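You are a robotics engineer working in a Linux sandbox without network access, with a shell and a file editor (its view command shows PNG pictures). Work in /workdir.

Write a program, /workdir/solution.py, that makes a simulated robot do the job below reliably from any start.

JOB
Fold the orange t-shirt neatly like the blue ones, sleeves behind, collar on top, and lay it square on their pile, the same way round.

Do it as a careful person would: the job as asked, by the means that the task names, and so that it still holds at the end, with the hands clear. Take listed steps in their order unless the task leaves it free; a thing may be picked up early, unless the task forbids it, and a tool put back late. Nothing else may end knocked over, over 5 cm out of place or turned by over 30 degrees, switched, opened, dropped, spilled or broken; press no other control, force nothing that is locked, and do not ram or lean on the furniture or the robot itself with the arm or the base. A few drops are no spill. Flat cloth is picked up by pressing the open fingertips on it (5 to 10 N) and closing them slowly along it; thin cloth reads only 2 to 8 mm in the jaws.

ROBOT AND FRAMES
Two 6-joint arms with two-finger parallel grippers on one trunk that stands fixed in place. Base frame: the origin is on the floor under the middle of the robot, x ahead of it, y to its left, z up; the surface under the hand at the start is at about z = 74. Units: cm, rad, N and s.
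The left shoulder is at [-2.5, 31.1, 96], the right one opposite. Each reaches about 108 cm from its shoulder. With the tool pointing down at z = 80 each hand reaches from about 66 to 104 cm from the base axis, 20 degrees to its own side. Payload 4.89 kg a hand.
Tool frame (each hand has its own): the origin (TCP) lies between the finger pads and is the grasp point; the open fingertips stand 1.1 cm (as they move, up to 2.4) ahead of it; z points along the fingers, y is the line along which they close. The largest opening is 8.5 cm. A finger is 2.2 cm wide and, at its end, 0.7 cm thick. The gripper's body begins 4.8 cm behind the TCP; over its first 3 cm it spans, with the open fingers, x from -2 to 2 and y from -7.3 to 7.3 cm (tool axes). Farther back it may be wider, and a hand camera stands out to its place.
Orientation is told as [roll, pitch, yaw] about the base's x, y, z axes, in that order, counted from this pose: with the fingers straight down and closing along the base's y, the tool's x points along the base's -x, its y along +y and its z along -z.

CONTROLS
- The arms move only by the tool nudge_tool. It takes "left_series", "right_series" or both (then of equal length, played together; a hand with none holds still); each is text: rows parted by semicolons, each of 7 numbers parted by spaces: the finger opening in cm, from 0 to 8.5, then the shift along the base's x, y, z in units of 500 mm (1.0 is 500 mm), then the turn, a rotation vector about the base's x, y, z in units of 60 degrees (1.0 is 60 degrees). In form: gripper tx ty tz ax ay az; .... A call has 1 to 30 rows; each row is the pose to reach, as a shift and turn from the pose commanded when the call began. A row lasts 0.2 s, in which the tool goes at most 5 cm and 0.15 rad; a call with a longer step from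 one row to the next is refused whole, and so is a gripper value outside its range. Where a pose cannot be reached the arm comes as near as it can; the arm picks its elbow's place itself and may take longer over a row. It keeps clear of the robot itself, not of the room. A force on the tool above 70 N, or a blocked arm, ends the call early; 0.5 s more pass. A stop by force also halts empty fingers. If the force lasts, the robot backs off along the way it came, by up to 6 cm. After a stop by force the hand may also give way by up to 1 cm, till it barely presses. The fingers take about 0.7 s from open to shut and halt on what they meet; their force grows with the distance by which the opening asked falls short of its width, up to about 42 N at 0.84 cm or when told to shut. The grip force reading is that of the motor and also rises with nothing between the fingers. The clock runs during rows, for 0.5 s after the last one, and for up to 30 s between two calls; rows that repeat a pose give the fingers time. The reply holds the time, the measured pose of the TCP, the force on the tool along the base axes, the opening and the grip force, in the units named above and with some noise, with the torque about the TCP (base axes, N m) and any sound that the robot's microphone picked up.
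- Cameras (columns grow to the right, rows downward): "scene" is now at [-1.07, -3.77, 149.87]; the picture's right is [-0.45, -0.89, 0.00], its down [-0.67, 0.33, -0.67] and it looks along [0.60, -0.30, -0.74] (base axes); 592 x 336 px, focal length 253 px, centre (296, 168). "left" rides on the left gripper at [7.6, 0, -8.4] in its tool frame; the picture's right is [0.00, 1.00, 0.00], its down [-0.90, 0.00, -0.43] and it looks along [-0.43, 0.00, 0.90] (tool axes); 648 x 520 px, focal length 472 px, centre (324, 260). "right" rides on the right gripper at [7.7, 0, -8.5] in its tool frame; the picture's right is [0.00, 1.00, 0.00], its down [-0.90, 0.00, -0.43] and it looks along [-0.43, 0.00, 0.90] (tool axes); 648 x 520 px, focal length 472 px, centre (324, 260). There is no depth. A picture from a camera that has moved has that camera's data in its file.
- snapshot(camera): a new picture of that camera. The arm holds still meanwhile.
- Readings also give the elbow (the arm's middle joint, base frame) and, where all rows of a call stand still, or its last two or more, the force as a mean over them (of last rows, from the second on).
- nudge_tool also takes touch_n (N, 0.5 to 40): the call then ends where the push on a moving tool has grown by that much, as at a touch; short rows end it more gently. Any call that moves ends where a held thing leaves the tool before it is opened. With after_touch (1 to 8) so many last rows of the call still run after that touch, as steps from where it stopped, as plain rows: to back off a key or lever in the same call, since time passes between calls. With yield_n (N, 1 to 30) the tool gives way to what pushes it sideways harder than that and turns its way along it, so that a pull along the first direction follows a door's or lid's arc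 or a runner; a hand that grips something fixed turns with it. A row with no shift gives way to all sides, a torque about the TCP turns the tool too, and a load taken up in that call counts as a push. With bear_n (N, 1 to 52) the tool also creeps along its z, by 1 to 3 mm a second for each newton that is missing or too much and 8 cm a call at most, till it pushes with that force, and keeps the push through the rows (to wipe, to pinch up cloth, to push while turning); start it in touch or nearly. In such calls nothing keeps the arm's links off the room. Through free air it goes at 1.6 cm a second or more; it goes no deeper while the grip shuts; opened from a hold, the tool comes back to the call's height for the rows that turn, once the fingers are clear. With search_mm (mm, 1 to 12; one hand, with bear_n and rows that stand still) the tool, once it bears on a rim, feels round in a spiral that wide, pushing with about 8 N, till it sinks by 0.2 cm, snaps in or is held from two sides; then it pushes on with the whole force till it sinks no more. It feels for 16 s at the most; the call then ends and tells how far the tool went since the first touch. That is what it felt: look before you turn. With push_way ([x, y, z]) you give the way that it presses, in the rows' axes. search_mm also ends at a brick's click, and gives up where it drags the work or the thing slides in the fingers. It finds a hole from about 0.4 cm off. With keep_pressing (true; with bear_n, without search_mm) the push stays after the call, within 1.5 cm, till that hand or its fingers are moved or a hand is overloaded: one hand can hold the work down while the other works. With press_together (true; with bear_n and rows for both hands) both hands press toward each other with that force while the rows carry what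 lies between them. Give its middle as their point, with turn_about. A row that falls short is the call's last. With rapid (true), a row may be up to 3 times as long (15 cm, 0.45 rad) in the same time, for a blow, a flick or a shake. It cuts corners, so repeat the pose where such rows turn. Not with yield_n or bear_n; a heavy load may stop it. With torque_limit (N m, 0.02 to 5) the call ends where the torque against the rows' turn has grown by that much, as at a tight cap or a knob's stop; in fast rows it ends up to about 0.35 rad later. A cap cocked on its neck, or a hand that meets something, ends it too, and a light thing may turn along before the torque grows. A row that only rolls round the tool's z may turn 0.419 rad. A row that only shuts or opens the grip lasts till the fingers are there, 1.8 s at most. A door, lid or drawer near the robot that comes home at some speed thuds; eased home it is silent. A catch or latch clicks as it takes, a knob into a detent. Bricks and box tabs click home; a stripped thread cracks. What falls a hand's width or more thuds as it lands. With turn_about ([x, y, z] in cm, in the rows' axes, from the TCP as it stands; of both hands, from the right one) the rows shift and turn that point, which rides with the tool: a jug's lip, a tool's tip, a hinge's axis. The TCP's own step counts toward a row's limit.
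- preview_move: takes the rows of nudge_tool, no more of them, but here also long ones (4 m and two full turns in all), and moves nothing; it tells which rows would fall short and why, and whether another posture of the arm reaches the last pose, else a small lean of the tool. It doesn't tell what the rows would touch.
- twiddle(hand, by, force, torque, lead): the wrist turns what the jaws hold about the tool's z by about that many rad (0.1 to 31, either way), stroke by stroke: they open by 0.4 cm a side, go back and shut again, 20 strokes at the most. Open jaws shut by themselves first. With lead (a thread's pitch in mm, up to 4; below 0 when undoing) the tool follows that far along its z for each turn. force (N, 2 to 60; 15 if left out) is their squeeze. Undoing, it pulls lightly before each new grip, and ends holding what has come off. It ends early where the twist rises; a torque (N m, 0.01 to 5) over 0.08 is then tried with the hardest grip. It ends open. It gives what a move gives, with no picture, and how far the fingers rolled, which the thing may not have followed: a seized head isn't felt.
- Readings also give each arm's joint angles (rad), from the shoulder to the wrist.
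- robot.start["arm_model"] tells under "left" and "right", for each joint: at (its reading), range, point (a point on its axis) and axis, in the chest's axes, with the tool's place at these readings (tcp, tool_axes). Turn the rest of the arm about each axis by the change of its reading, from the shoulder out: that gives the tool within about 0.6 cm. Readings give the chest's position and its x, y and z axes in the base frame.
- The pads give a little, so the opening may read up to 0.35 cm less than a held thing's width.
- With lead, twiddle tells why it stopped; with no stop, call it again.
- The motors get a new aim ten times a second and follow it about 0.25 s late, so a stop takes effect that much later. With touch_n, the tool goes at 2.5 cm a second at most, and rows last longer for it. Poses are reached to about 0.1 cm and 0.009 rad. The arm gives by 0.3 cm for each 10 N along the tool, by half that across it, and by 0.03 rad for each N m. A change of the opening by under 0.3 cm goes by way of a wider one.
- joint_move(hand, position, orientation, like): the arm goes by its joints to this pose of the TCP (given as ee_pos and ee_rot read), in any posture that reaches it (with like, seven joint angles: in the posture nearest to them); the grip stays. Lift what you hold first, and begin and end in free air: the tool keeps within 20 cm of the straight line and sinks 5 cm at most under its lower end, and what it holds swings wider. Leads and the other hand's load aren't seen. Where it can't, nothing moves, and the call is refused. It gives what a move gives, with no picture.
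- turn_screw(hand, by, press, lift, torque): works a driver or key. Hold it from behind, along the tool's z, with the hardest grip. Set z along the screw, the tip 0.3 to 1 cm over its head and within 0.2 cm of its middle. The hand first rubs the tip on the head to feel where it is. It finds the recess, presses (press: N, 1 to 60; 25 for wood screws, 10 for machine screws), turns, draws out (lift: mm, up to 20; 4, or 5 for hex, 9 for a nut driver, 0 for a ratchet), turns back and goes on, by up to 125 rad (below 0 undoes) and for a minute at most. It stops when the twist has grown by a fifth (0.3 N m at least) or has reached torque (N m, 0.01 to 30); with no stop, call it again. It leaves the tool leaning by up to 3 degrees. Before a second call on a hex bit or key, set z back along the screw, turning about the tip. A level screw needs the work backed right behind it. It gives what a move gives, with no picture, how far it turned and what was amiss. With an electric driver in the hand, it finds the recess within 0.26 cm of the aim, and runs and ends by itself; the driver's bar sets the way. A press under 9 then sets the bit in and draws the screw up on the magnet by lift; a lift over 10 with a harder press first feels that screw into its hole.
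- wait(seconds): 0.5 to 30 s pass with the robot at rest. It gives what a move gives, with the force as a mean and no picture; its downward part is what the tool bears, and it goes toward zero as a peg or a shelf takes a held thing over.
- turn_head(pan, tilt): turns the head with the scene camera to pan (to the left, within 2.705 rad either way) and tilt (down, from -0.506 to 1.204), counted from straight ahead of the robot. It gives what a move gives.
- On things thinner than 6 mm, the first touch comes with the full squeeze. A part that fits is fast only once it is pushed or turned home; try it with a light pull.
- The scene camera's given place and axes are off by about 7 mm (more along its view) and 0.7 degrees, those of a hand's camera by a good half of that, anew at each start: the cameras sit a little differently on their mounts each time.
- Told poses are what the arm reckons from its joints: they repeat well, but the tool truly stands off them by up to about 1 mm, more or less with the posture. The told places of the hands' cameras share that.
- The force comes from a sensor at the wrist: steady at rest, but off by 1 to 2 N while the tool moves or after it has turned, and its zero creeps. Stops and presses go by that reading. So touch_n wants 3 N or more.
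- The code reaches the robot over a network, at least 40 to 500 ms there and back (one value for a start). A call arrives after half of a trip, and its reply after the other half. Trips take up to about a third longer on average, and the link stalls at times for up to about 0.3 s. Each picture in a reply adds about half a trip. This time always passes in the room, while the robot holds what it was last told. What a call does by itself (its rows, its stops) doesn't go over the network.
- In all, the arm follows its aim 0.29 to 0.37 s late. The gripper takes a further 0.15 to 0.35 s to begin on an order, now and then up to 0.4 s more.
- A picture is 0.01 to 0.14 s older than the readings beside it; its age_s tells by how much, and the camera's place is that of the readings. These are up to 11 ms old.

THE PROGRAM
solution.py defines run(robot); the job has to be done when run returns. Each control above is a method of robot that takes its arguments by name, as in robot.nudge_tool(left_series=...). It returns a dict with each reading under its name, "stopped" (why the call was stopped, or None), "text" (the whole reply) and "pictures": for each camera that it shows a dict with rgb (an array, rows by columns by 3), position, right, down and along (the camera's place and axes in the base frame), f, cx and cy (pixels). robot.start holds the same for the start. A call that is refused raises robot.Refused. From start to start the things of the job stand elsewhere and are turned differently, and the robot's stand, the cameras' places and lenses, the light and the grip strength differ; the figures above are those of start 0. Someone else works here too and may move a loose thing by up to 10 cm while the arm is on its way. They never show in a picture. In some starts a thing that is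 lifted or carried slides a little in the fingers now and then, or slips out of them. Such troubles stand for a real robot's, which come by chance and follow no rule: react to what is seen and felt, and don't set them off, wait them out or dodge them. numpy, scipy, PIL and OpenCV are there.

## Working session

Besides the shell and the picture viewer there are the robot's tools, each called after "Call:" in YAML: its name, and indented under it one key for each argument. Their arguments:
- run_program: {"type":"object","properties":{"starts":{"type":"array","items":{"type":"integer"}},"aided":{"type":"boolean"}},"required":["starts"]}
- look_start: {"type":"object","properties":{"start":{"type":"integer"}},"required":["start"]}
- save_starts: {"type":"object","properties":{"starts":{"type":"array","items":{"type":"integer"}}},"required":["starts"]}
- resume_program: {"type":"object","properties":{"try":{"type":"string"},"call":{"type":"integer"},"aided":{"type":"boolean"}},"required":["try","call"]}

Start 0 reads:
clock: 0.0
left_ee_pos: [46.94, -6.76, 111.79]
left_ee_rot: [0.0, 0.0, 0.0]
left_contact_force: [0.0, 0.0, 0.0]
left_moment: [0.0, 0.0, 0.0]
left_width: 8.51
left_grip_force: 0.0
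left_joint angles: [0.661, 0.312, 0.0, 1.269, 1.581, 1.571, 0.661]
left_elbow: [15.9, 33.4, 136.41]
right_ee_pos: [32.93, -50.11, 104.25]
right_ee_rot: [-0.002, -0.002, 0.0]
right_contact_force: [0.0, 0.0, 0.0]
right_moment: [0.0, 0.0, 0.0]
right_width: 8.51
right_grip_force: 0.1
right_joint angles: [-0.789, -0.613, 0.0, 2.243, 1.632, 1.571, -0.789]
right_elbow: [-10.68, -24.2, 130.8]
chest position: [0.01, 0.0, 96.0]
chest axes: [[1.0, 0.0004, 0.0], [-0.0004, 1.0, 0.0], [0.0, 0.0, 1.0]]
head pan, tilt: [-0.463, 0.838]
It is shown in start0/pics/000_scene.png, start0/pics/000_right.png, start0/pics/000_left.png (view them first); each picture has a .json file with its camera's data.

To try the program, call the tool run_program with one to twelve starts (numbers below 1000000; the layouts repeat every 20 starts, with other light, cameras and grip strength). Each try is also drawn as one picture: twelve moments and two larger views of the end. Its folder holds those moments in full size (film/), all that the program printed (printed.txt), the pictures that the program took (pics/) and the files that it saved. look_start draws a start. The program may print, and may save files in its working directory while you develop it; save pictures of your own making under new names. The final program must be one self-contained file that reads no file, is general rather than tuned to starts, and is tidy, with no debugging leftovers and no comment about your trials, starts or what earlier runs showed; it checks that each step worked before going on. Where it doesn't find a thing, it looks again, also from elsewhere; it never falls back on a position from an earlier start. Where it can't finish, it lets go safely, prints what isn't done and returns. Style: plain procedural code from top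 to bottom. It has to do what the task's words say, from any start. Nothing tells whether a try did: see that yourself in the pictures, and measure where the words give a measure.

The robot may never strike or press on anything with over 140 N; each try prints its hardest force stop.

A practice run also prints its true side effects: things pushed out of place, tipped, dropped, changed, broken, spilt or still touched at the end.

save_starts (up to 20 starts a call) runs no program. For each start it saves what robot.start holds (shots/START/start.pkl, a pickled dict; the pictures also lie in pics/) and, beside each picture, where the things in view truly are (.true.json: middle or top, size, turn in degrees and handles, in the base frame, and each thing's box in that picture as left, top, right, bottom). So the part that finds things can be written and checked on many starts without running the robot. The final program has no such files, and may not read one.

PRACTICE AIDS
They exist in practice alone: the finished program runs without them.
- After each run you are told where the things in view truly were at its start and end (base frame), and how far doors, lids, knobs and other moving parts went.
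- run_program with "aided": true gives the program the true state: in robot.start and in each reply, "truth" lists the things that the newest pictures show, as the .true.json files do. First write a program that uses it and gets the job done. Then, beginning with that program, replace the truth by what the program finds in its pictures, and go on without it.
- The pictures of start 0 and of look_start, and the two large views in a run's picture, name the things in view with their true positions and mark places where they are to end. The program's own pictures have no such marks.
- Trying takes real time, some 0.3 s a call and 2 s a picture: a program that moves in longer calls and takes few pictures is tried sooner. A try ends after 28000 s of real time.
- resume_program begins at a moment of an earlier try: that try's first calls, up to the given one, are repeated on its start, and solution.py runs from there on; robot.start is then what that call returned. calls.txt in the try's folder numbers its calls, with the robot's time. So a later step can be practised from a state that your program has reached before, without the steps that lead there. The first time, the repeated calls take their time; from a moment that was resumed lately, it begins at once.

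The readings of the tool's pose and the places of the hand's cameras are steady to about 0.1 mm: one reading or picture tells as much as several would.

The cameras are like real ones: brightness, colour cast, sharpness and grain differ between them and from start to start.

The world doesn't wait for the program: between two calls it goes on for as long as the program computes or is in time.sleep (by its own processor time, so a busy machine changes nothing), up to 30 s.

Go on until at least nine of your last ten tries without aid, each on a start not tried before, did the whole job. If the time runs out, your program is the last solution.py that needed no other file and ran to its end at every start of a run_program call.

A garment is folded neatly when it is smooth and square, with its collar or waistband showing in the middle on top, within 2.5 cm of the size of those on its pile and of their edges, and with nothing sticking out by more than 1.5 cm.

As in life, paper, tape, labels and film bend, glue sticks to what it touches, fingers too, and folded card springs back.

```bash
cd /workdir; ls -laR . | head -50; cat start0/pics/*.json; nproc; free -g; python3 -V
```

```text
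.:
total 16
drwxr-xr-x  4 agent agent 4096 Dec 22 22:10 .
drwxr-xr-x 22 root  root  4096 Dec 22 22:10 ..
drwxr-xr-x  2 agent agent 4096 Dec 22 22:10 pics
drwxr-xr-x  3 agent agent 4096 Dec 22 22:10 start0

./pics:
total 8
drwxr-xr-x 2 agent agent 4096 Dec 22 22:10 .
drwxr-xr-x 4 agent agent 4096 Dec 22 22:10 ..

./start0:
total 12
drwxr-xr-x 3 agent agent 4096 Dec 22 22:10 .
drwxr-xr-x 4 agent agent 4096 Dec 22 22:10 ..
drwxr-xr-x 2 agent agent 4096 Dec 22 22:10 pics

./start0/pics:
total 1140
drwxr-xr-x 2 agent agent   4096 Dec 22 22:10 .
drwxr-xr-x 3 agent agent   4096 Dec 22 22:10 ..
-rw-r--r-- 1 agent agent    193 Jan  1  1970 000_left.json
-rw-r--r-- 1 agent agent 476594 Jan  1  1970 000_left.png
-rw-r--r-- 1 agent agent    195 Jan  1  1970 000_right.json
-rw-r--r-- 1 agent agent 391673 Jan  1  1970 000_right.png
-rw-r--r-- 1 agent agent    197 Jan  1  1970 000_scene.json
-rw-r--r-- 1 agent agent 272191 Jan  1  1970 000_scene.png
{"position": [39.22, -6.81, 120.23], "right": [0.0017, 1.0, 0.0012], "down": [0.9019, -0.0021, 0.4319], "along": [0.4319, 0.0004, -0.9019], "f": 472.5, "cx": 324.0, "cy": 260.0, "age_s": 0.086}{"position": [25.36, -50.15, 112.75], "right": [0.0015, 1.0, -0.0006], "down": [0.9016, -0.001, 0.4327], "along": [0.4327, -0.0012, -0.9016], "f": 472.5, "cx": 324.0, "cy": 260.0, "age_s": 0.081}{"position": [-1.07, -3.77, 149.87], "right": [-0.4462, -0.8949, 0.0], "down": [-0.6653, 0.3317, -0.6688], "along": [0.5985, -0.2984, -0.7435], "f": 252.6, "cx": 296.0, "cy": 168.0, "age_s": 0.102}2
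               total        used        free      shared  buff/cache   available
Mem:               3           0           3           0           0           3
Swap:              0           0           0
Python 3.13.15
```

View /workdir/start0/pics/000_scene.png

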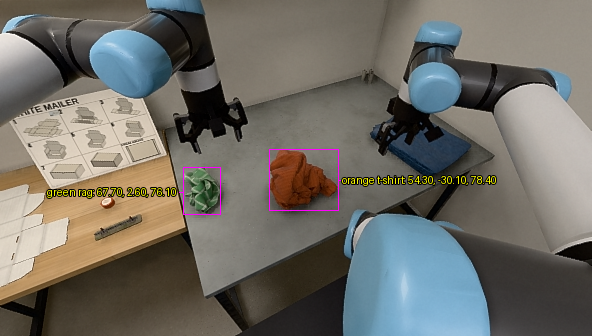

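View /workdir/start0/pics/000_right.png

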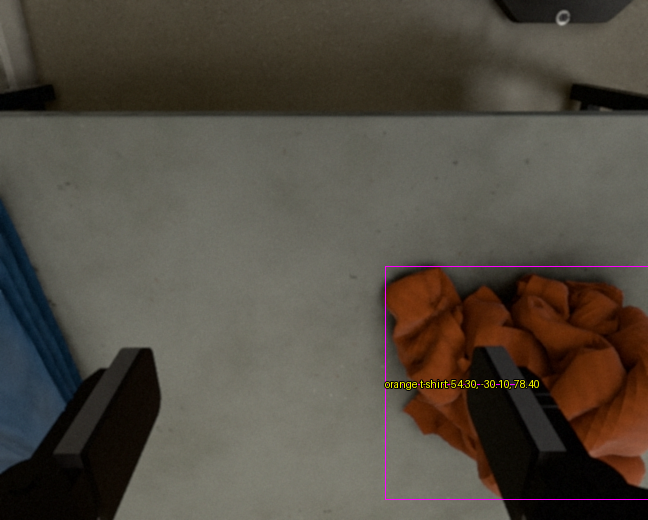

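View /workdir/start0/pics/000_left.png

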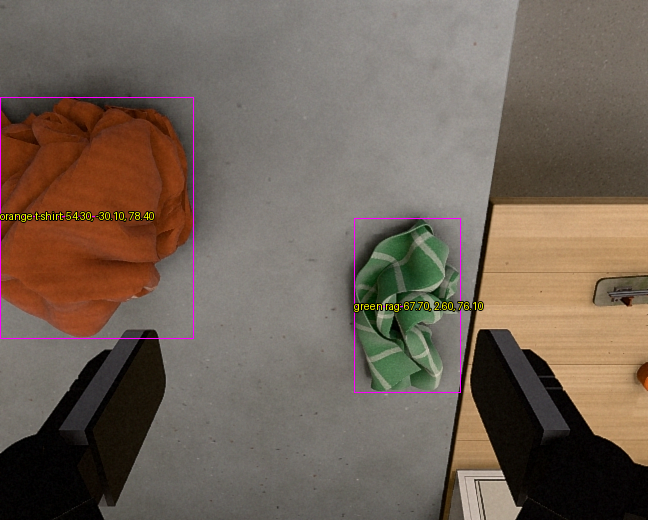

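Call:
save_starts:
  starts: [0,1,2,3,4,5,6,7,8,9,10,11,12,13,14,15,16,17,18,19]

```text
shots/0: start.pkl, pics/000_scene.true.json, pics/000_right.true.json, pics/000_left.true.json
shots/1: start.pkl, pics/000_scene.true.json, pics/000_right.true.json, pics/000_left.true.json
shots/2: start.pkl, pics/000_scene.true.json, pics/000_right.true.json, pics/000_left.true.json
shots/3: start.pkl, pics/000_scene.true.json, pics/000_right.true.json, pics/000_left.true.json
shots/4: start.pkl, pics/000_scene.true.json, pics/000_right.true.json, pics/000_left.true.json
shots/5: start.pkl, pics/000_scene.true.json, pics/000_right.true.json, pics/000_left.true.json
shots/6: start.pkl, pics/000_scene.true.json, pics/000_right.true.json, pics/000_left.true.json
shots/7: start.pkl, pics/000_scene.true.json, pics/000_right.true.json, pics/000_left.true.json
shots/8: start.pkl, pics/000_scene.true.json, pics/000_right.true.json, pics/000_left.true.json
shots/9: start.pkl, pics/000_scene.true.json, pics/000_right.true.json, pics/000_left.true.json
shots/10: start.pkl, pics/000_scene.true.json, pics/000_right.true.json, pics/000_left.true.json
shots/11: start.pkl, pics/000_scene.true.json, pics/000_right.true.json, pics/000_left.true.json
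shots/12: start.pkl, pics/000_scene.true.json, pics/000_right.true.json, pics/000_left.true.json
shots/13: start.pkl, pics/000_scene.true.json, pics/000_right.true.json, pics/000_left.true.json
shots/14: start.pkl, pics/000_scene.true.json, pics/000_right.true.json, pics/000_left.true.json
shots/15: start.pkl, pics/000_scene.true.json, pics/000_right.true.json, pics/000_left.true.json
shots/16: start.pkl, pics/000_scene.true.json, pics/000_right.true.json, pics/000_left.true.json
shots/17: start.pkl, pics/000_scene.true.json, pics/000_right.true.json, pics/000_left.true.json
shots/18: start.pkl, pics/000_scene.true.json, pics/000_right.true.json, pics/000_left.true.json
shots/19: start.pkl, pics/000_scene.true.json, pics/000_right.true.json, pics/000_left.true.json
```

Call:
look_start:
  start: 1

```text
clock: 0.0
left_ee_pos: [47.02, -6.35, 110.78]
left_ee_rot: [0.0, 0.0, 0.0]
left_contact_force: [0.0, 0.0, 0.0]
left_moment: [0.0, 0.0, 0.0]
left_width: 8.51
left_grip_force: 0.0
left_joint angles: [0.654, 0.307, 0.0, 1.304, 1.609, 1.571, 0.656]
left_elbow: [15.7, 33.58, 136.53]
right_ee_pos: [50.55, -56.59, 109.98]
right_ee_rot: [0.0, -0.005, 0.0]
right_contact_force: [0.0, 0.0, 0.0]
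right_moment: [0.0, 0.0, 0.0]
right_width: 8.51
right_grip_force: 0.1
right_joint angles: [-0.609, -0.099, 0.0, 1.777, 1.682, 1.569, -0.607]
right_elbow: [3.0, -39.01, 138.31]
chest position: [-0.0, -0.01, 96.01]
chest axes: [[1.0, 0.0004, 0.0], [-0.0004, 1.0, 0.0], [0.0, 0.0, 1.0]]
head pan, tilt: [-0.389, 0.908]
pictures: runs/002_start1/pics/000_scene.png, runs/002_start1/pics/000_right.png, runs/002_start1/pics/000_left.png
```

```bash
cd /workdir; ls shots/0 shots/0/pics; cat shots/0/pics/*.true.json; echo; for i in 1 2 3 4 5; do cat shots/$i/pics/000_scene.true.json; echo; done
python3 - <<'E'
import pickle
d=pickle.load(open('shots/0/start.pkl','rb'))
for k,v in d.items():
    if k=='pictures':
        for c,p in v.items(): print(c,{a:(b if a!='rgb' else b.shape) for a,b in p.items()})
    else: print(k,':',v)
from PIL import Image
import numpy as np
ims=[pickle.load(open(f'shots/{i}/start.pkl','rb'))['pictures']['scene']['rgb'] for i in range(20)]
print([i.shape for i in ims])
for j in range(2):
    Image.fromarray(np.vstack([np.hstack(ims[j*10+r*3:j*10+r*3+3]) if r<3 else np.hstack([ims[j*10+9]]*3) for r in range(4)])).save(f'pics/sheet{j}.png')
E
pip list 2>/dev/null; which gcc g++ cc clang
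```

```text
shots/0:
pics
start.pkl

shots/0/pics:
000_left.json
000_left.png
000_left.true.json
000_right.json
000_right.png
000_right.true.json
000_scene.json
000_scene.png
000_scene.true.json
{"time_s": 0.0, "things": [{"name": "orange t-shirt", "centre": [54.3, -30.1, 78.4], "corners": [[45.9, -43.9, 74.7], [64.2, -38.8, 75.0], [61.6, -23.5, 80.1], [46.3, -21.8, 74.3]], "top_z": 88.4, "own_corners": [[44.9, -29.7, 74.4], [55.6, -28.4, 74.2], [44.6, -41.8, 75.2], [48.3, -23.3, 74.1]], "lies_open": 0.12, "neck": [64.9, -34.8, 74.4], "box": [0, 97, 193, 338]}, {"name": "green rag", "centre": [67.7, 2.6, 76.1], "corners": [[56.8, 3.7, 76.2], [59.4, -1.3, 75.9], [78.4, -1.1, 75.7], [79.2, 6.9, 75.2]], "top_z": 81.1, "own_corners": [[68.2, 8.7, 74.2], [59.5, 5.1, 74.2], [75.1, 4.7, 76.4], [77.9, 3.9, 74.1]], "lies_open": 0.24, "box": [354, 218, 460, 392]}]}{"time_s": 0.0, "things": [{"name": "orange t-shirt", "centre": [54.3, -30.1, 78.4], "corners": [[45.9, -43.9, 74.7], [64.2, -38.8, 75.0], [61.6, -23.5, 80.1], [46.3, -21.8, 74.3]], "top_z": 88.4, "own_corners": [[44.9, -29.7, 74.4], [55.6, -28.4, 74.2], [44.6, -41.8, 75.2], [48.3, -23.3, 74.1]], "lies_open": 0.12, "neck": [64.9, -34.8, 74.4], "box": [385, 266, 648, 499]}, {"name": "green rag", "centre": [67.7, 2.6, 76.1], "corners": [[56.8, 3.7, 76.2], [59.4, -1.3, 75.9], [78.4, -1.1, 75.7], [79.2, 6.9, 75.2]], "top_z": 81.1, "own_corners": [[68.2, 8.7, 74.2], [59.5, 5.1, 74.2], [75.1, 4.7, 76.4], [77.9, 3.9, 74.1]], "lies_open": 0.24}]}{"time_s": 0.0, "things": [{"name": "orange t-shirt", "centre": [54.3, -30.1, 78.4], "corners": [[45.9, -43.9, 74.7], [64.2, -38.8, 75.0], [61.6, -23.5, 80.1], [46.3, -21.8, 74.3]], "top_z": 88.4, "own_corners": [[44.9, -29.7, 74.4], [55.6, -28.4, 74.2], [44.6, -41.8, 75.2], [48.3, -23.3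, 74.1]], "lies_open": 0.12, "neck": [64.9, -34.8, 74.4], "box": [269, 149, 338, 210]}, {"name": "green rag", "centre": [67.7, 2.6, 76.1], "corners": [[56.8, 3.7, 76.2], [59.4, -1.3, 75.9], [78.4, -1.1, 75.7], [79.2, 6.9, 75.2]], "top_z": 81.1, "own_corners": [[68.2, 8.7, 74.2], [59.5, 5.1, 74.2], [75.1, 4.7, 76.4], [77.9, 3.9, 74.1]], "lies_open": 0.24, "box": [183, 167, 220, 214]}]}
{"time_s": 0.0, "things": [{"name": "orange t-shirt", "centre": [49.5, -25.3, 78.4], "corners": [[37.9, -36.5, 74.7], [56.9, -36.2, 74.9], [58.3, -20.7, 80.1], [43.9, -15.2, 74.3]], "top_z": 88.4, "own_corners": [[40.5, -22.5, 74.4], [51.2, -23.9, 74.2], [37.2, -34.1, 75.2], [45.4, -17.1, 74.1]], "lies_open": 0.12, "neck": [58.5, -32.5, 74.4], "box": [276, 137, 332, 188]}, {"name": "folded blue t-shirt", "centre": [51.0, -82.7, 76.9], "size": [28.6, 37.2, 2.0], "yaw": -86.0, "tilt": 0, "foot_top_z": [76.0, 77.9], "box": [361, 108, 400, 147]}, {"name": "green rag", "centre": [67.7, 7.6, 76.1], "corners": [[56.8, 8.7, 76.2], [59.3, 3.7, 75.9], [78.4, 3.9, 75.7], [79.2, 11.9, 75.2]], "top_z": 81.1, "own_corners": [[68.1, 13.7, 74.2], [59.5, 10.1, 74.2], [75.1, 9.7, 76.4], [77.9, 8.9, 74.1]], "lies_open": 0.24, "box": [203, 143, 232, 181]}, {"name": "folded blue t-shirt", "centre": [52.6, -81.7, 74.9], "size": [28.6, 37.2, 2.0], "yaw": -88.0, "tilt": 0, "foot_top_z": [73.6, 76.2], "box": [359, 118, 385, 151]}]}
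{"time_s": 0.0, "things": [{"name": "orange t-shirt", "centre": [59.8, -34.8, 78.4], "corners": [[50.7, -27.8, 74.3], [53.7, -49.6, 74.7], [70.9, -41.8, 75.0], [66.0, -27.1, 80.1]], "top_z": 88.4, "own_corners": [[50.4, -35.8, 74.5], [60.9, -32.8, 74.2], [52.0, -47.8, 75.2], [52.8, -28.9, 74.1]], "lies_open": 0.12, "neck": [71.0, -37.8, 74.4], "box": [273, 152, 329, 200]}, {"name": "folded blue t-shirt", "centre": [58.1, -85.6, 76.9], "size": [28.6, 37.2, 2.0], "yaw": -94.0, "tilt": 0, "foot_top_z": [76.0, 77.9], "box": [345, 132, 368, 160]}, {"name": "folded blue t-shirt", "centre": [59.8, -85.8, 74.9], "size": [28.6, 37.2, 2.0], "yaw": -96.0, "tilt": 0, "foot_top_z": [73.6, 76.2], "box": [343, 134, 366, 164]}, {"name": "green rag", "centre": [72.7, 2.6, 76.1], "corners": [[61.8, 3.7, 76.2], [64.4, -1.3, 75.9], [83.4, -1.2, 75.7], [84.2, 6.9, 75.2]], "top_z": 81.1, "own_corners": [[73.2, 8.6, 74.2], [64.5, 5.1, 74.2], [80.2, 4.7, 76.4], [82.9, 3.8, 74.1]], "lies_open": 0.24, "box": [193, 170, 224, 208]}]}
{"time_s": 0.0, "things": [{"name": "orange t-shirt", "centre": [52.2, -22.6, 78.4], "corners": [[43.2, -36.0, 74.7], [61.7, -31.7, 75.0], [59.8, -16.3, 80.1], [44.6, -14.0, 74.3]], "top_z": 88.4, "own_corners": [[42.8, -21.7, 74.4], [53.6, -20.9, 74.2], [42.0, -33.8, 75.2], [46.5, -15.5, 74.1]], "lies_open": 0.12, "neck": [62.5, -27.8, 74.4], "box": [272, 139, 347, 206]}, {"name": "green rag", "centre": [62.7, 7.6, 76.1], "corners": [[51.8, 8.7, 76.2], [54.3, 3.7, 75.9], [73.4, 3.9, 75.7], [74.2, 11.9, 75.2]], "top_z": 81.1, "own_corners": [[63.1, 13.7, 74.2], [54.5, 10.1, 74.2], [70.1, 9.7, 76.4], [72.9, 8.9, 74.1]], "lies_open": 0.24, "box": [190, 152, 227, 205]}, {"name": "folded blue t-shirt", "centre": [48.7, -83.6, 76.9], "size": [28.6, 37.2, 2.0], "yaw": -93.0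, "tilt": 0, "foot_top_z": [76.0, 77.9], "box": [405, 113, 521, 175]}, {"name": "folded blue t-shirt", "centre": [50.4, -83.7, 74.9], "size": [28.6, 37.2, 2.0], "yaw": -96.0, "tilt": 0, "foot_top_z": [73.6, 76.2], "box": [402, 120, 514, 178]}]}
{"time_s": 0.0, "things": [{"name": "orange t-shirt", "centre": [47.0, -30.1, 78.4], "corners": [[37.4, -23.8, 74.3], [41.9, -45.4, 74.7], [56.3, -39.4, 74.2], [52.6, -22.0, 80.1]], "top_z": 88.4, "own_corners": [[37.7, -31.8, 74.4], [47.9, -28.1, 74.2], [40.1, -43.7, 75.2], [39.6, -24.8, 74.1]], "lies_open": 0.12, "neck": [58.3, -32.3, 74.4], "box": [279, 143, 348, 204]}, {"name": "green rag", "centre": [57.7, 7.6, 76.1], "corners": [[46.8, 8.7, 76.2], [49.3, 3.7, 75.9], [68.4, 3.9, 75.7], [69.2, 11.9, 75.2]], "top_z": 81.1, "own_corners": [[58.1, 13.7, 74.2], [49.5, 10.1, 74.2], [65.1, 9.7, 76.4], [67.9, 8.9, 74.1]], "lies_open": 0.24, "box": [180, 165, 218, 217]}]}
{"time_s": 0.0, "things": [{"name": "orange t-shirt", "centre": [54.7, -27.7, 78.4], "corners": [[46.3, -41.5, 74.7], [64.6, -36.4, 75.0], [62.0, -21.1, 80.1], [46.7, -19.4, 74.3]], "top_z": 88.4, "own_corners": [[45.3, -27.3, 74.4], [56.0, -26.0, 74.2], [45.0, -39.4, 75.2], [48.7, -20.9, 74.1]], "lies_open": 0.12, "neck": [65.3, -32.4, 74.4], "box": [250, 135, 308, 185]}, {"name": "folded blue t-shirt", "centre": [53.6, -69.4, 76.9], "size": [28.6, 37.2, 2.0], "yaw": -100.0, "tilt": 0, "foot_top_z": [76.0, 77.9], "box": [309, 109, 357, 161]}, {"name": "folded blue t-shirt", "centre": [55.1, -69.2, 74.9], "size": [28.6, 37.2, 2.0], "yaw": -102.0, "tilt": 0, "foot_top_z": [73.6, 76.2], "box": [308, 121, 344, 163]}, {"name": "green rag", "centre": [67.7, 12.6, 76.1], "corners": [[56.8, 13.7, 76.2], [59.3, 8.7, 75.9], [78.4, 8.9, 75.7], [79.2, 16.9, 75.2]], "top_z": 81.1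, "own_corners": [[68.1, 18.7, 74.2], [59.5, 15.1, 74.2], [75.1, 14.7, 76.4], [77.9, 13.9, 74.1]], "lies_open": 0.24, "box": [160, 162, 193, 203]}]}
stopped : None
text : clock: 0.0
left_ee_pos: [46.94, -6.76, 111.79]
left_ee_rot: [0.0, 0.0, 0.0]
left_contact_force: [0.0, 0.0, 0.0]
left_moment: [0.0, 0.0, 0.0]
left_width: 8.51
left_grip_force: 0.0
left_joint angles: [0.661, 0.312, 0.0, 1.269, 1.581, 1.571, 0.661]
left_elbow: [15.9, 33.4, 136.41]
right_ee_pos: [32.93, -50.11, 104.25]
right_ee_rot: [-0.002, -0.002, 0.0]
right_contact_force: [0.0, 0.0, 0.0]
right_moment: [0.0, 0.0, 0.0]
right_width: 8.51
right_grip_force: 0.1
right_joint angles: [-0.789, -0.613, 0.0, 2.243, 1.632, 1.571, -0.789]
right_elbow: [-10.68, -24.2, 130.8]
chest position: [0.01, 0.0, 96.0]
chest axes: [[1.0, 0.0004, 0.0], [-0.0004, 1.0, 0.0], [0.0, 0.0, 1.0]]
head pan, tilt: [-0.463, 0.838]
clock : 0.0
left_ee_pos : [46.94, -6.76, 111.79]
left_ee_rot : [0.0, 0.0, 0.0]
left_contact_force : [0.0, 0.0, 0.0]
left_moment : [0.0, 0.0, 0.0]
left_width : 8.51
left_grip_force : 0.0
left_joint angles : [0.661, 0.312, 0.0, 1.269, 1.581, 1.571, 0.661]
left_elbow : [15.9, 33.4, 136.41]
right_ee_pos : [32.93, -50.11, 104.25]
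right_ee_rot : [-0.002, -0.002, 0.0]
right_contact_force : [0.0, 0.0, 0.0]
right_moment : [0.0, 0.0, 0.0]
right_width : 8.51
right_grip_force : 0.1
right_joint angles : [-0.789, -0.613, 0.0, 2.243, 1.632, 1.571, -0.789]
right_elbow : [-10.68, -24.2, 130.8]
chest position : [0.01, 0.0, 96.0]
chest axes : [[1.0, 0.0004, 0.0], [-0.0004, 1.0, 0.0], [0.0, 0.0, 1.0]]
head pan, tilt : [-0.463, 0.838]
scene {'position': array([ -1.07,  -3.77, 149.87]), 'right': array([-0.4462, -0.8949,  0.    ]), 'down': array([-0.6653,  0.3317, -0.6688]), 'along': array([ 0.5985, -0.2984, -0.7435]), 'f': 252.6, 'cx': 296.0, 'cy': 168.0, 'age_s': 0.102, 'rgb': (336, 592, 3)}
right {'position': array([ 25.36, -50.15, 112.75]), 'right': array([ 1.5e-03,  1.0e+00, -6.0e-04]), 'down': array([ 0.9016, -0.001 ,  0.4327]), 'along': array([ 0.4327, -0.0012, -0.9016]), 'f': 472.5, 'cx': 324.0, 'cy': 260.0, 'age_s': 0.081, 'rgb': (520, 648, 3)}
left {'position': array([ 39.22,  -6.81, 120.23]), 'right': array([0.0017, 1.    , 0.0012]), 'down': array([ 0.9019, -0.0021,  0.4319]), 'along': array([ 4.319e-01,  4.000e-04, -9.019e-01]), 'f': 472.5, 'cx': 324.0, 'cy': 260.0, 'age_s': 0.086, 'rgb': (520, 648, 3)}
arm_model : {'left': {'at': [0.66096, 0.31241, 0.0, 1.26955, 1.58214, 1.57097, 0.66096], 'range': [[-2.96706, 2.96706], [-1.65806, 1.95477], [0.0, 0.0], [0.03491, 2.86234], [-1.15192, 4.76475], [-2.96706, 2.96706], [-3.05433, 3.05433]], 'point': [[6.0, 42.0, 0.0], [-2.47, 31.11, 0.0], [-2.47, 31.11, 0.0], [15.88, 33.43, 40.44], [46.83, 9.37, 40.01], [39.03, -0.66, 40.01], [46.93, -6.79, 30.01]], 'axis': [[0.0, 0.0, -1.0], [0.6138, 0.7894, 0.0], [0.0, 0.0, 0.0], [0.6138, 0.7894, 0.0], [-0.6138, -0.7894, 0.0], [0.7894, -0.6138, 0.0002], [-0.0003, -0.0001, 1.0]], 'slides': [False, False, False, False, False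, False, False], 'tcp': [46.93, -6.79, 15.8], 'tool_axes': [[-1.0, 0.0, -0.0003], [0.0, 1.0, 0.0001], [0.0003, 0.0001, -1.0]]}, 'right': {'at': [-0.78924, -0.61296, 0.0, 2.24292, 1.63206, 1.57132, -0.78924], 'range': [[-2.96706, 2.96706], [-1.65806, 1.95477], [0.0, 0.0], [0.03491, 2.86234], [-1.15192, 4.76475], [-2.96706, 2.96706], [-3.05433, 3.05433]], 'point': [[6.0, -42.0, 0.0], [15.79, -32.28, 0.0], [15.79, -32.28, 0.0], [-10.72, -24.16, 34.76], [16.84, -51.93, 32.45], [25.86, -42.98, 32.45], [32.91, -50.1, 22.47]], 'axis': [[0.0, 0.0, 1.0], [0.7098, 0.7044, 0.0], [0.0, 0.0, 0.0], [0.7098, 0.7044, 0.0], [-0.7098, -0.7044, 0.0], [-0.7044, 0.7098, -0.002], [0.001, -0.0018, -1.0]], 'slides': [False, False, False, False, False, False, False], 'tcp': [32.92, -50.13, 8.26], 'tool_axes': [[-1.0, -0.0002, -0.001], [-0.0002, 1.0, -0.0018], [0.001, -0.0018, -1.0]]}}
[(336, 592, 3), (336, 592, 3), (336, 592, 3), (336, 592, 3), (336, 592, 3), (336, 592, 3), (336, 592, 3), (336, 592, 3), (336, 592, 3), (336, 592, 3), (336, 592, 3), (336, 592, 3), (336, 592, 3), (336, 592, 3), (336, 592, 3), (336, 592, 3), (336, 592, 3), (336, 592, 3), (336, 592, 3), (336, 592, 3)]which: no gcc in (/usr/local/sbin:/usr/local/bin:/usr/sbin:/usr/bin:/sbin:/bin)
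which: no g++ in (/usr/local/sbin:/usr/local/bin:/usr/sbin:/usr/bin:/sbin:/bin)
which: no cc in (/usr/local/sbin:/usr/local/bin:/usr/sbin:/usr/bin:/sbin:/bin)
which: no clang in (/usr/local/sbin:/usr/local/bin:/usr/sbin:/usr/bin:/sbin:/bin)
```

View /workdir/pics/sheet0.png

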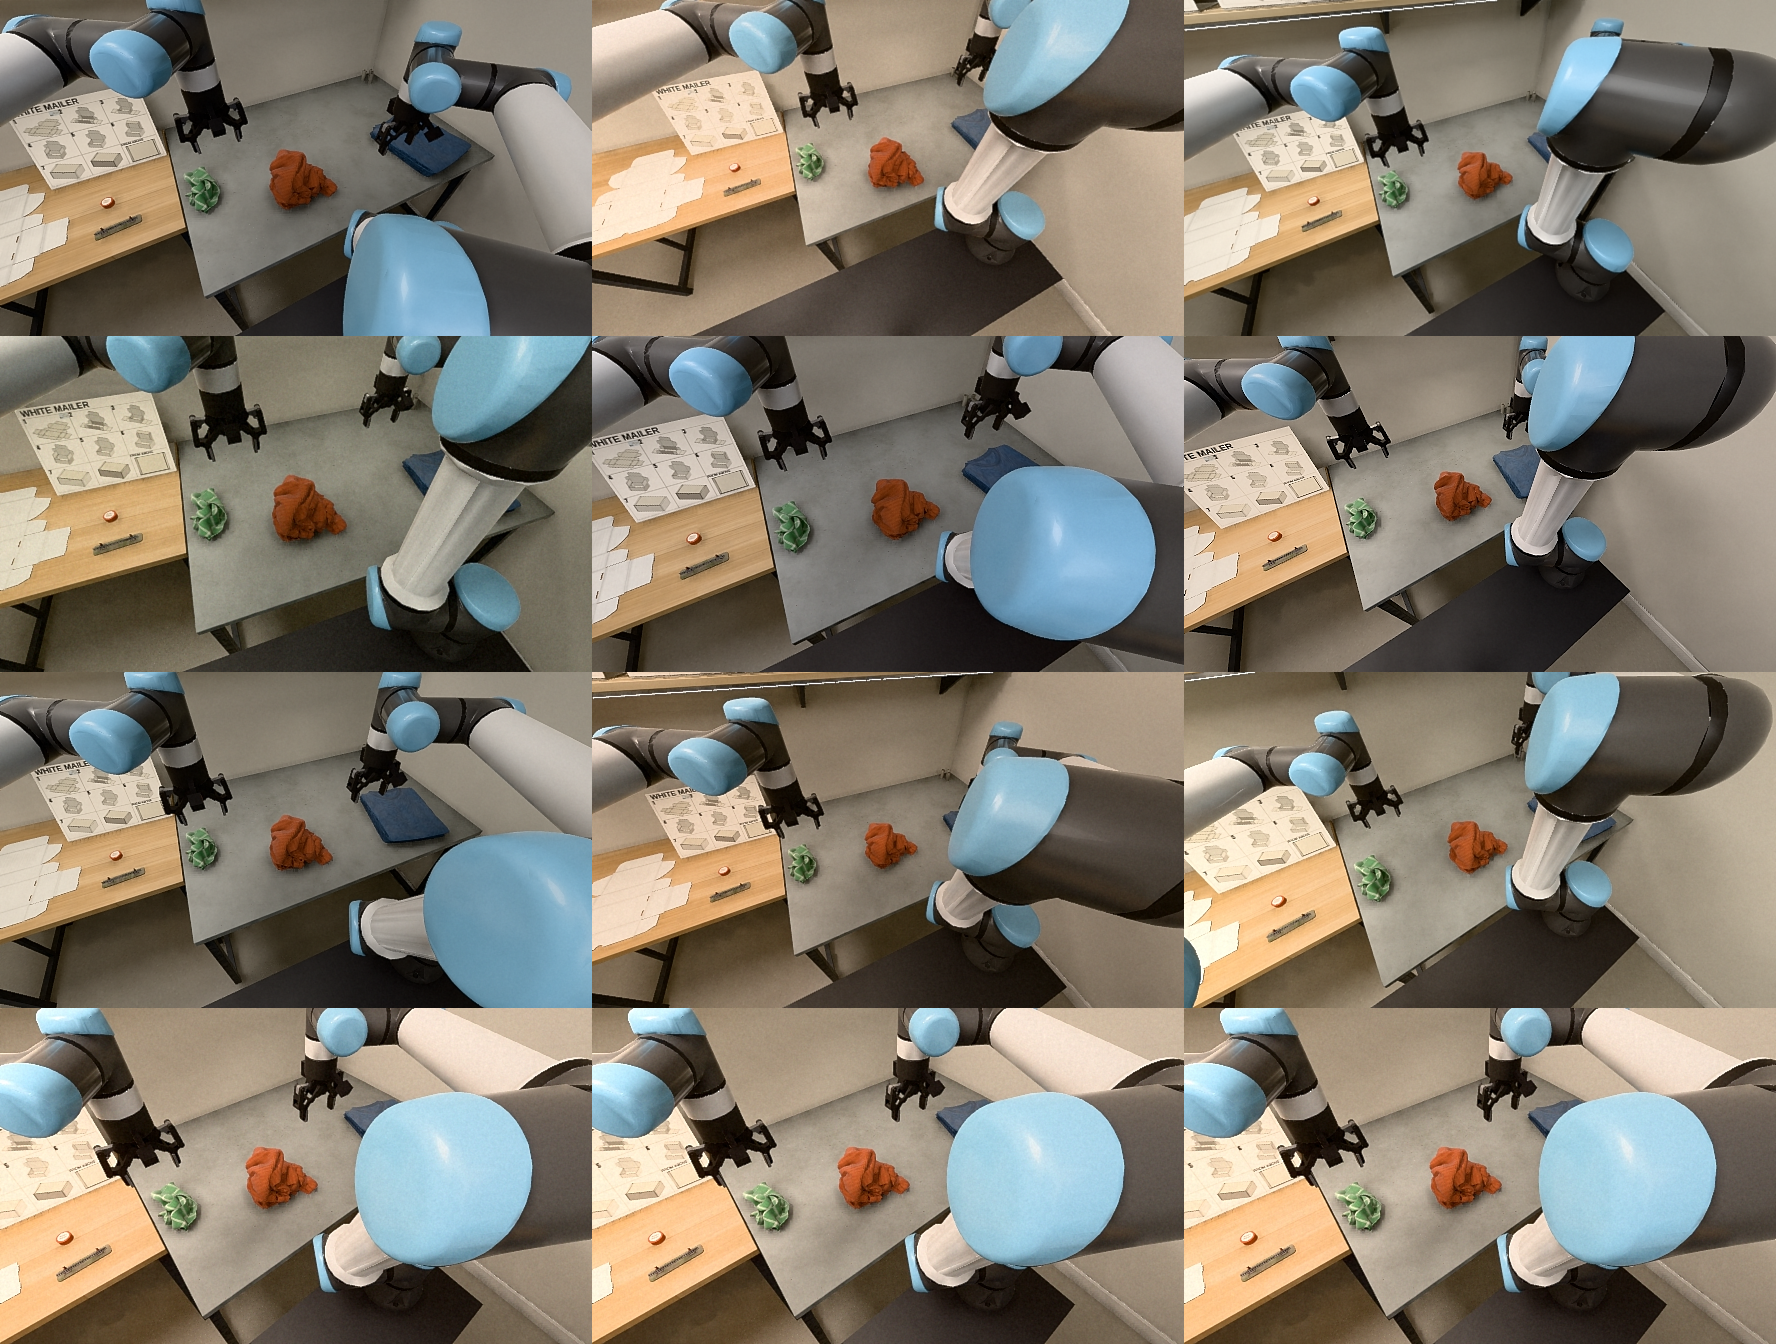

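View /workdir/pics/sheet1.png

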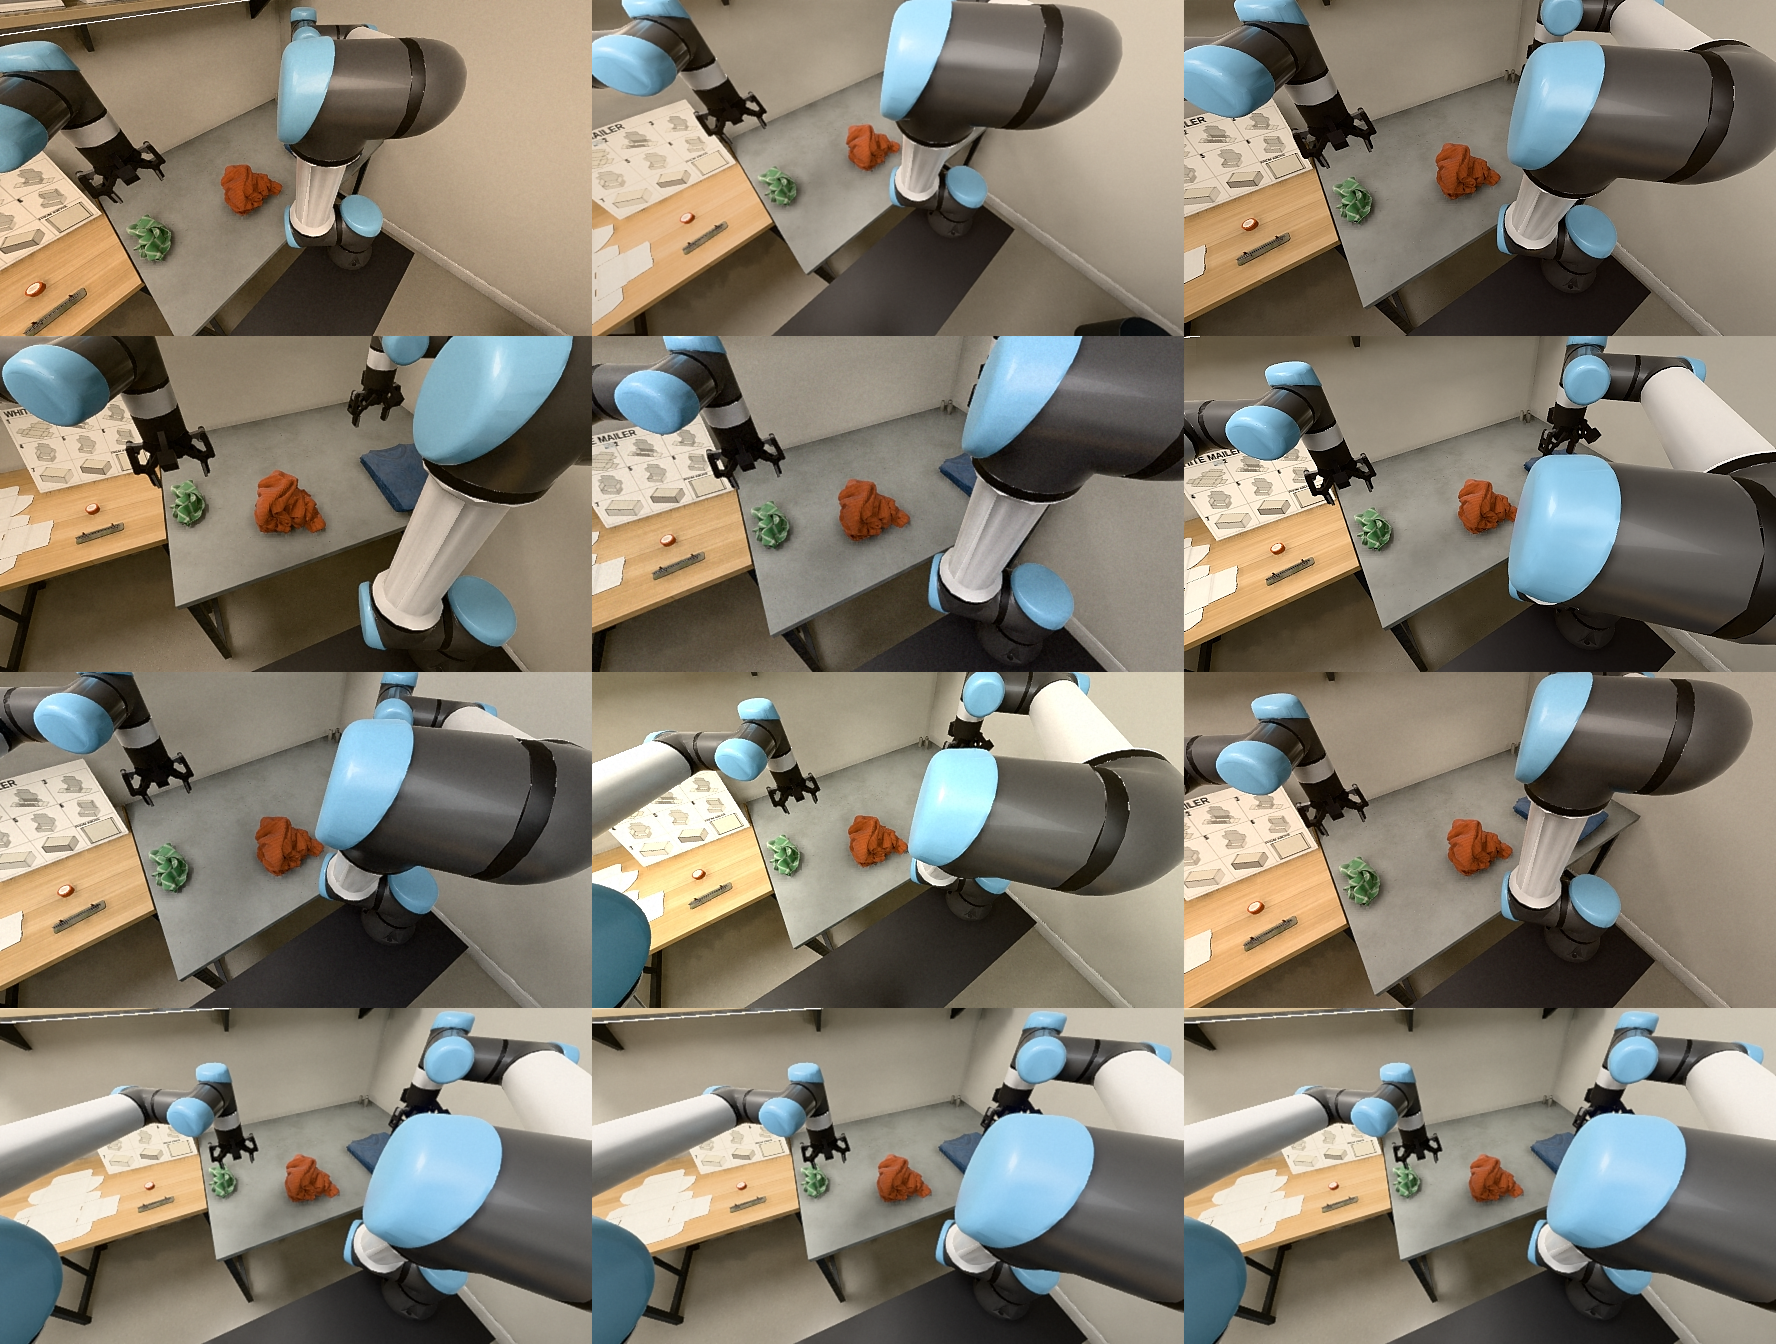

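```bash
cd /workdir; python3 - <<'E'
import json,pickle,numpy as np
for i in range(20):
    th={}
    for c in ('scene','left','right'):
        for t in json.load(open(f'shots/{i}/pics/000_{c}.true.json'))['things']:
            th[(t['name'],t['centre'][2])]=t
    d=pickle.load(open(f'shots/{i}/start.pkl','rb'))
    s=f"{i} f={d['pictures']['scene']['f']:.0f},{d['pictures']['left']['f']:.0f},{d['pictures']['right']['f']:.0f} cam={d['pictures']['scene']['position']} "
    for k,t in sorted(th.items()):
        s+=f" | {k[0][:6]} {t['centre']}"
        if 'yaw' in t: s+=f" {t['yaw']} {t['size']}"
        if 'neck' in t:
            v=np.array(t['neck'])-t['centre']; s+=f" a={np.degrees(np.arctan2(v[1],v[0])):.0f} {t['lies_open']}"
    print(s)
E
python3 -c "
import importlib.metadata as m
print([(d.name,d.version) for d in m.distributions()])"
```

```text
0 f=253,472,472 cam=[ -1.07  -3.77 149.87]  | green  [67.7, 2.6, 76.1] | orange [54.3, -30.1, 78.4] a=-24 0.12
1 f=203,472,472 cam=[ -1.18  -3.04 149.31]  | folded [52.6, -81.7, 74.9] -88.0 [28.6, 37.2, 2.0] | folded [51.0, -82.7, 76.9] -86.0 [28.6, 37.2, 2.0] | green  [67.7, 7.6, 76.1] | orange [49.5, -25.3, 78.4] a=-39 0.12
2 f=216,472,472 cam=[ -0.87  -4.   150.31]  | folded [59.8, -85.8, 74.9] -96.0 [28.6, 37.2, 2.0] | folded [58.1, -85.6, 76.9] -94.0 [28.6, 37.2, 2.0] | green  [72.7, 2.6, 76.1] | orange [59.8, -34.8, 78.4] a=-15 0.12
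3 f=271,472,472 cam=[ -0.89  -2.64 149.48]  | folded [50.4, -83.7, 74.9] -96.0 [28.6, 37.2, 2.0] | folded [48.7, -83.6, 76.9] -93.0 [28.6, 37.2, 2.0] | green  [62.7, 7.6, 76.1] | orange [52.2, -22.6, 78.4] a=-27 0.12
4 f=249,472,472 cam=[ -1.32  -3.46 149.36]  | green  [57.7, 7.6, 76.1] | orange [47.0, -30.1, 78.4] a=-11 0.12
5 f=204,472,472 cam=[ -1.73  -4.29 149.41]  | folded [55.1, -69.2, 74.9] -102.0 [28.6, 37.2, 2.0] | folded [53.6, -69.4, 76.9] -100.0 [28.6, 37.2, 2.0] | green  [67.7, 12.6, 76.1] | orange [54.7, -27.7, 78.4] a=-24 0.12
6 f=243,472,472 cam=[ -0.88  -3.36 149.87]  | green  [72.7, 7.6, 76.1] | orange [57.8, -27.4, 78.4] a=-31 0.12
7 f=203,472,472 cam=[ -0.7   -3.48 150.2 ]  | folded [54.3, -82.1, 74.9] -102.0 [28.6, 37.2, 2.0] | folded [52.7, -82.2, 76.9] -99.0 [28.6, 37.2, 2.0] | green  [67.7, 7.6, 76.1] | orange [60.4, -31.0, 78.4] a=-11 0.12
8 f=216,472,472 cam=[ -1.73  -4.51 149.57]  | folded [41.5, -84.5, 76.9] -95.0 [28.6, 37.2, 2.0] | green  [57.7, 7.6, 76.1] | orange [48.2, -32.2, 78.4] a=-16 0.12
9 f=279,472,472 cam=[ -1.73  -5.43 149.79]  | green  [67.7, -7.4, 76.1] | orange [56.2, -40.0, 78.4] a=-32 0.12
10 f=210,472,472 cam=[ -2.73  -6.4  150.28]  | folded [48.5, -80.4, 74.9] -102.0 [28.6, 37.2, 2.0] | folded [47.0, -80.5, 76.9] -100.0 [28.6, 37.2, 2.0] | green  [62.7, 2.6, 76.1] | orange [53.4, -35.3, 78.4] a=-26 0.12
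11 f=205,472,472 cam=[ -2.74  -5.35 149.21]  | folded [49.0, -88.7, 74.9] -86.0 [28.6, 37.2, 2.0] | folded [47.5, -89.9, 76.9] -83.0 [28.6, 37.2, 2.0] | green  [62.7, -2.4, 76.1] | orange [53.6, -43.1, 78.4] a=-19 0.12
12 f=247,472,472 cam=[ -1.63  -4.9  150.01]  | green  [67.7, 2.6, 76.1] | orange [55.7, -36.8, 78.4] a=-29 0.12
13 f=278,472,472 cam=[ -0.71  -3.08 149.95]  | folded [62.9, -76.6, 74.9] -96.0 [28.6, 37.2, 2.0] | folded [61.3, -76.5, 76.9] -93.0 [28.6, 37.2, 2.0] | orange [61.6, -23.8, 78.4] a=-39 0.12
14 f=268,472,472 cam=[ -1.01  -3.99 150.11]  | folded [58.0, -82.8, 74.9] -87.0 [28.6, 37.2, 2.0] | folded [56.5, -83.9, 76.9] -85.0 [28.6, 37.2, 2.0] | green  [72.7, 2.6, 76.1] | orange [60.5, -29.4, 78.4] a=-25 0.12
15 f=253,472,472 cam=[ -1.18  -4.68 150.44]  | green  [72.7, -2.4, 76.1] | orange [58.3, -43.0, 78.4] a=-28 0.12
16 f=245,472,472 cam=[ -1.72  -4.5  149.58]  | folded [47.9, -84.7, 74.9] -99.0 [28.6, 37.2, 2.0] | folded [46.3, -84.4, 76.9] -96.0 [28.6, 37.2, 2.0] | green  [62.7, 7.6, 76.1] | orange [47.7, -31.2, 78.4] a=-19 0.12
17 f=209,472,472 cam=[ -1.93  -4.25 149.18]  | folded [50.1, -79.7, 74.9] -101.0 [28.6, 37.2, 2.0] | folded [48.5, -79.7, 76.9] -99.0 [28.6, 37.2, 2.0] | green  [62.7, 7.6, 76.1] | orange [47.4, -27.0, 78.4] a=-27 0.12
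18 f=249,472,472 cam=[ -1.65  -4.89 149.99]  | folded [50.3, -82.3, 74.9] -86.0 [28.6, 37.2, 2.0] | folded [48.9, -83.5, 76.9] -84.0 [28.6, 37.2, 2.0] | green  [62.7, 2.6, 76.1] | orange [51.5, -38.5, 78.4] a=-24 0.12
19 f=214,472,472 cam=[ -0.65  -3.3  150.15]  | green  [77.7, 2.6, 76.1] | orange [60.7, -33.5, 78.4] a=-31 0.12
[('opencv-python-headless', '4.12.0.88'), ('PyOpenGL', '3.1.10'), ('scipy', '1.16.1'), ('pillow', '12.3.0'), ('fsspec', '2024.12.0'), ('numpy', '2.3.5'), ('absl-py', '2.2.2'), ('glfw', '2.10.0'), ('mujoco', '3.10.0'), ('etils', '1.12.0'), ('typing_extensions', '4.15.0'), ('importlib_resources', '6.4.4'), ('zipp', '3.21.0')]
```

View /workdir/runs/002_start1/pics/000_right.png

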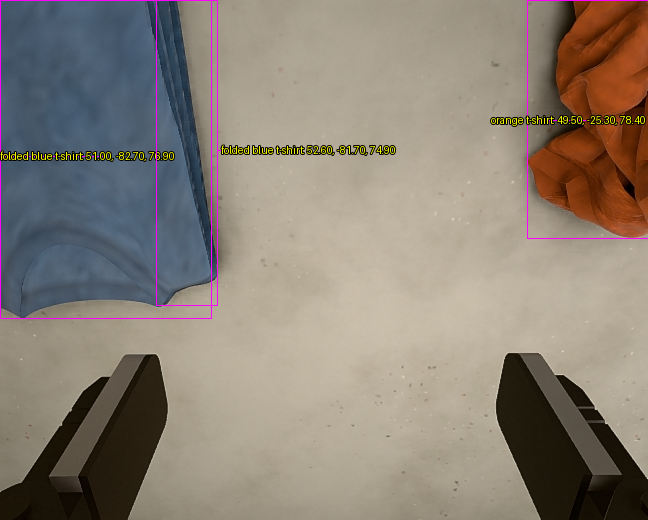

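```bash
mkdir -p /workdir/dev; cd /workdir; cat > dev/lib0.py <<'E'
import time, pickle, json
import numpy as np
import cv2
from scipy.spatial.transform import Rotation as Rot

DOWN = np.diag([-1.0, 1.0, -1.0])
S = {}
T0 = time.time()

def ori(yaw=0.0, lean=0.0, toward=0.0):
    """Turn from the fingers-down pose: yaw about z, then fingers leaned toward a heading (degrees)."""
    t = np.radians(toward)
    return Rot.from_rotvec(np.radians(lean) * np.array([np.sin(t), -np.cos(t), 0])) * Rot.from_euler('z', yaw, degrees=True)

def take(r):
    S['r'] = r
    return r

def pos(h): return np.array(S['r'][h + '_ee_pos'], float)
def rot(h): return Rot.from_euler('xyz', S['r'][h + '_ee_rot'])

def begin(robot):
    S['robot'] = robot
    take(robot.start)
    if 'left_ee_pos' not in S['r']:
        take(robot.wait(seconds=0.5))
    S['grip'] = {h: (0.0 if S['r'][h + '_width'] < 2 else min(8.5, S['r'][h + '_width'])) for h in ('left', 'right')}

def play(paths, **kw):
    """paths: hand -> list of (pos, rot, grip)"""
    n = len(next(iter(paths.values())))
    base = {h: (pos(h), rot(h)) for h in paths}
    for i in range(0, n, 30):
        a = {}
        for h, p in paths.items():
            p0, r0 = base[h]
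            rows = []
            for q, r, g in p[i:i + 30]:
                v = [g, *((np.array(q) - p0) / 50), *((r * r0.inv()).as_rotvec() / (np.pi / 3))]
                rows.append(' '.join('%.5f' % x for x in v))
            a[h + '_series'] = '; '.join(rows)
            base[h] = (np.array(q), r)
            S['grip'][h] = g
        r = take(S['robot'].nudge_tool(**a, **kw))
        if r['stopped']:
            print('stopped:', r['stopped'])
            break
    return r

def move(left=None, right=None, step=4.5, turn=0.14, hold=0, **kw):
    goals = {h: g for h, g in (('left', left), ('right', right)) if g is not None}
    n = 1
    full = {}
    for h, g in goals.items():
        p = pos(h) if g[0] is None else np.array(g[0], float)
        r = rot(h) if len(g) < 2 or g[1] is None else g[1]
        w = S['grip'][h] if len(g) < 3 else g[2]
        dv = (r * rot(h).inv()).as_rotvec()
        full[h] = (p, dv, w)
        n = max(n, int(np.ceil(np.linalg.norm(p - pos(h)) / step)), int(np.ceil(np.linalg.norm(dv) / turn)))
    ts = list(np.arange(1, n + 1) / n) + [1.0] * hold
    return play({h: [(pos(h) + t * (p - pos(h)), Rot.from_rotvec(t * dv) * rot(h), w) for t in ts] for h, (p, dv, w) in full.items()}, **kw)

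def snap(c):
    r = S['robot'].snapshot(camera=c)
    S['truth'] = r.get('truth')
    return r['pictures'][c]

def log(tag):
    r = S['r']
    print('[%6.0fs real, %5.1f sim] %s' % (time.time() - T0, r['clock'], tag), ' L', r['left_ee_pos'], r['left_width'], r['left_contact_force'], ' R', r['right_ee_pos'], r['right_width'], r['right_contact_force'], list(r.get('pictures') or []))

def shirt():
    t = S.get('truth')
    if isinstance(t, dict): t = t.get('things')
    for x in t or []:
        if 'orange' in x['name']: return x
E
cat > dev/e1.py <<'E'

def run(robot):
    begin(robot)
    print(robot.start.get('truth'))
    move(left=([45, 20, 125], ori()), right=([30, -80, 125], ori()))
    log('moved'); print(S['r']['text'])
    snap('scene'); snap('left'); snap('right'); log('snaps'); print(S['truth'])
    take(robot.turn_head(pan=-0.4, tilt=0.1)); snap('scene')
    take(robot.turn_head(pan=-1.5, tilt=0.6)); snap('scene')
    take(robot.turn_head(pan=0, tilt=1.2)); snap('scene')
    take(robot.turn_head(pan=-0.4, tilt=0.6)); log('head')
    move(left=([56, -26, 95], ori()))
    log('above')
    move(left=([56, -26, 84], ori()), step=2)
    log('down')
    move(left=(None, None, 0), hold=3)
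    log('shut')
    move(left=([45, -20, 125], ori()))
    log('up')
    move(left=([50, -20, 160], ori(-50, 80, -55)))
    log('up2')
    snap('scene'); print(shirt())
    move(right=([45, -75, 115], ori(90, 65, 90)))
    snap('right'); print(shirt()); log('end')
E
cat dev/lib0.py dev/e1.py > solution.py
```

```text
(no output)
```

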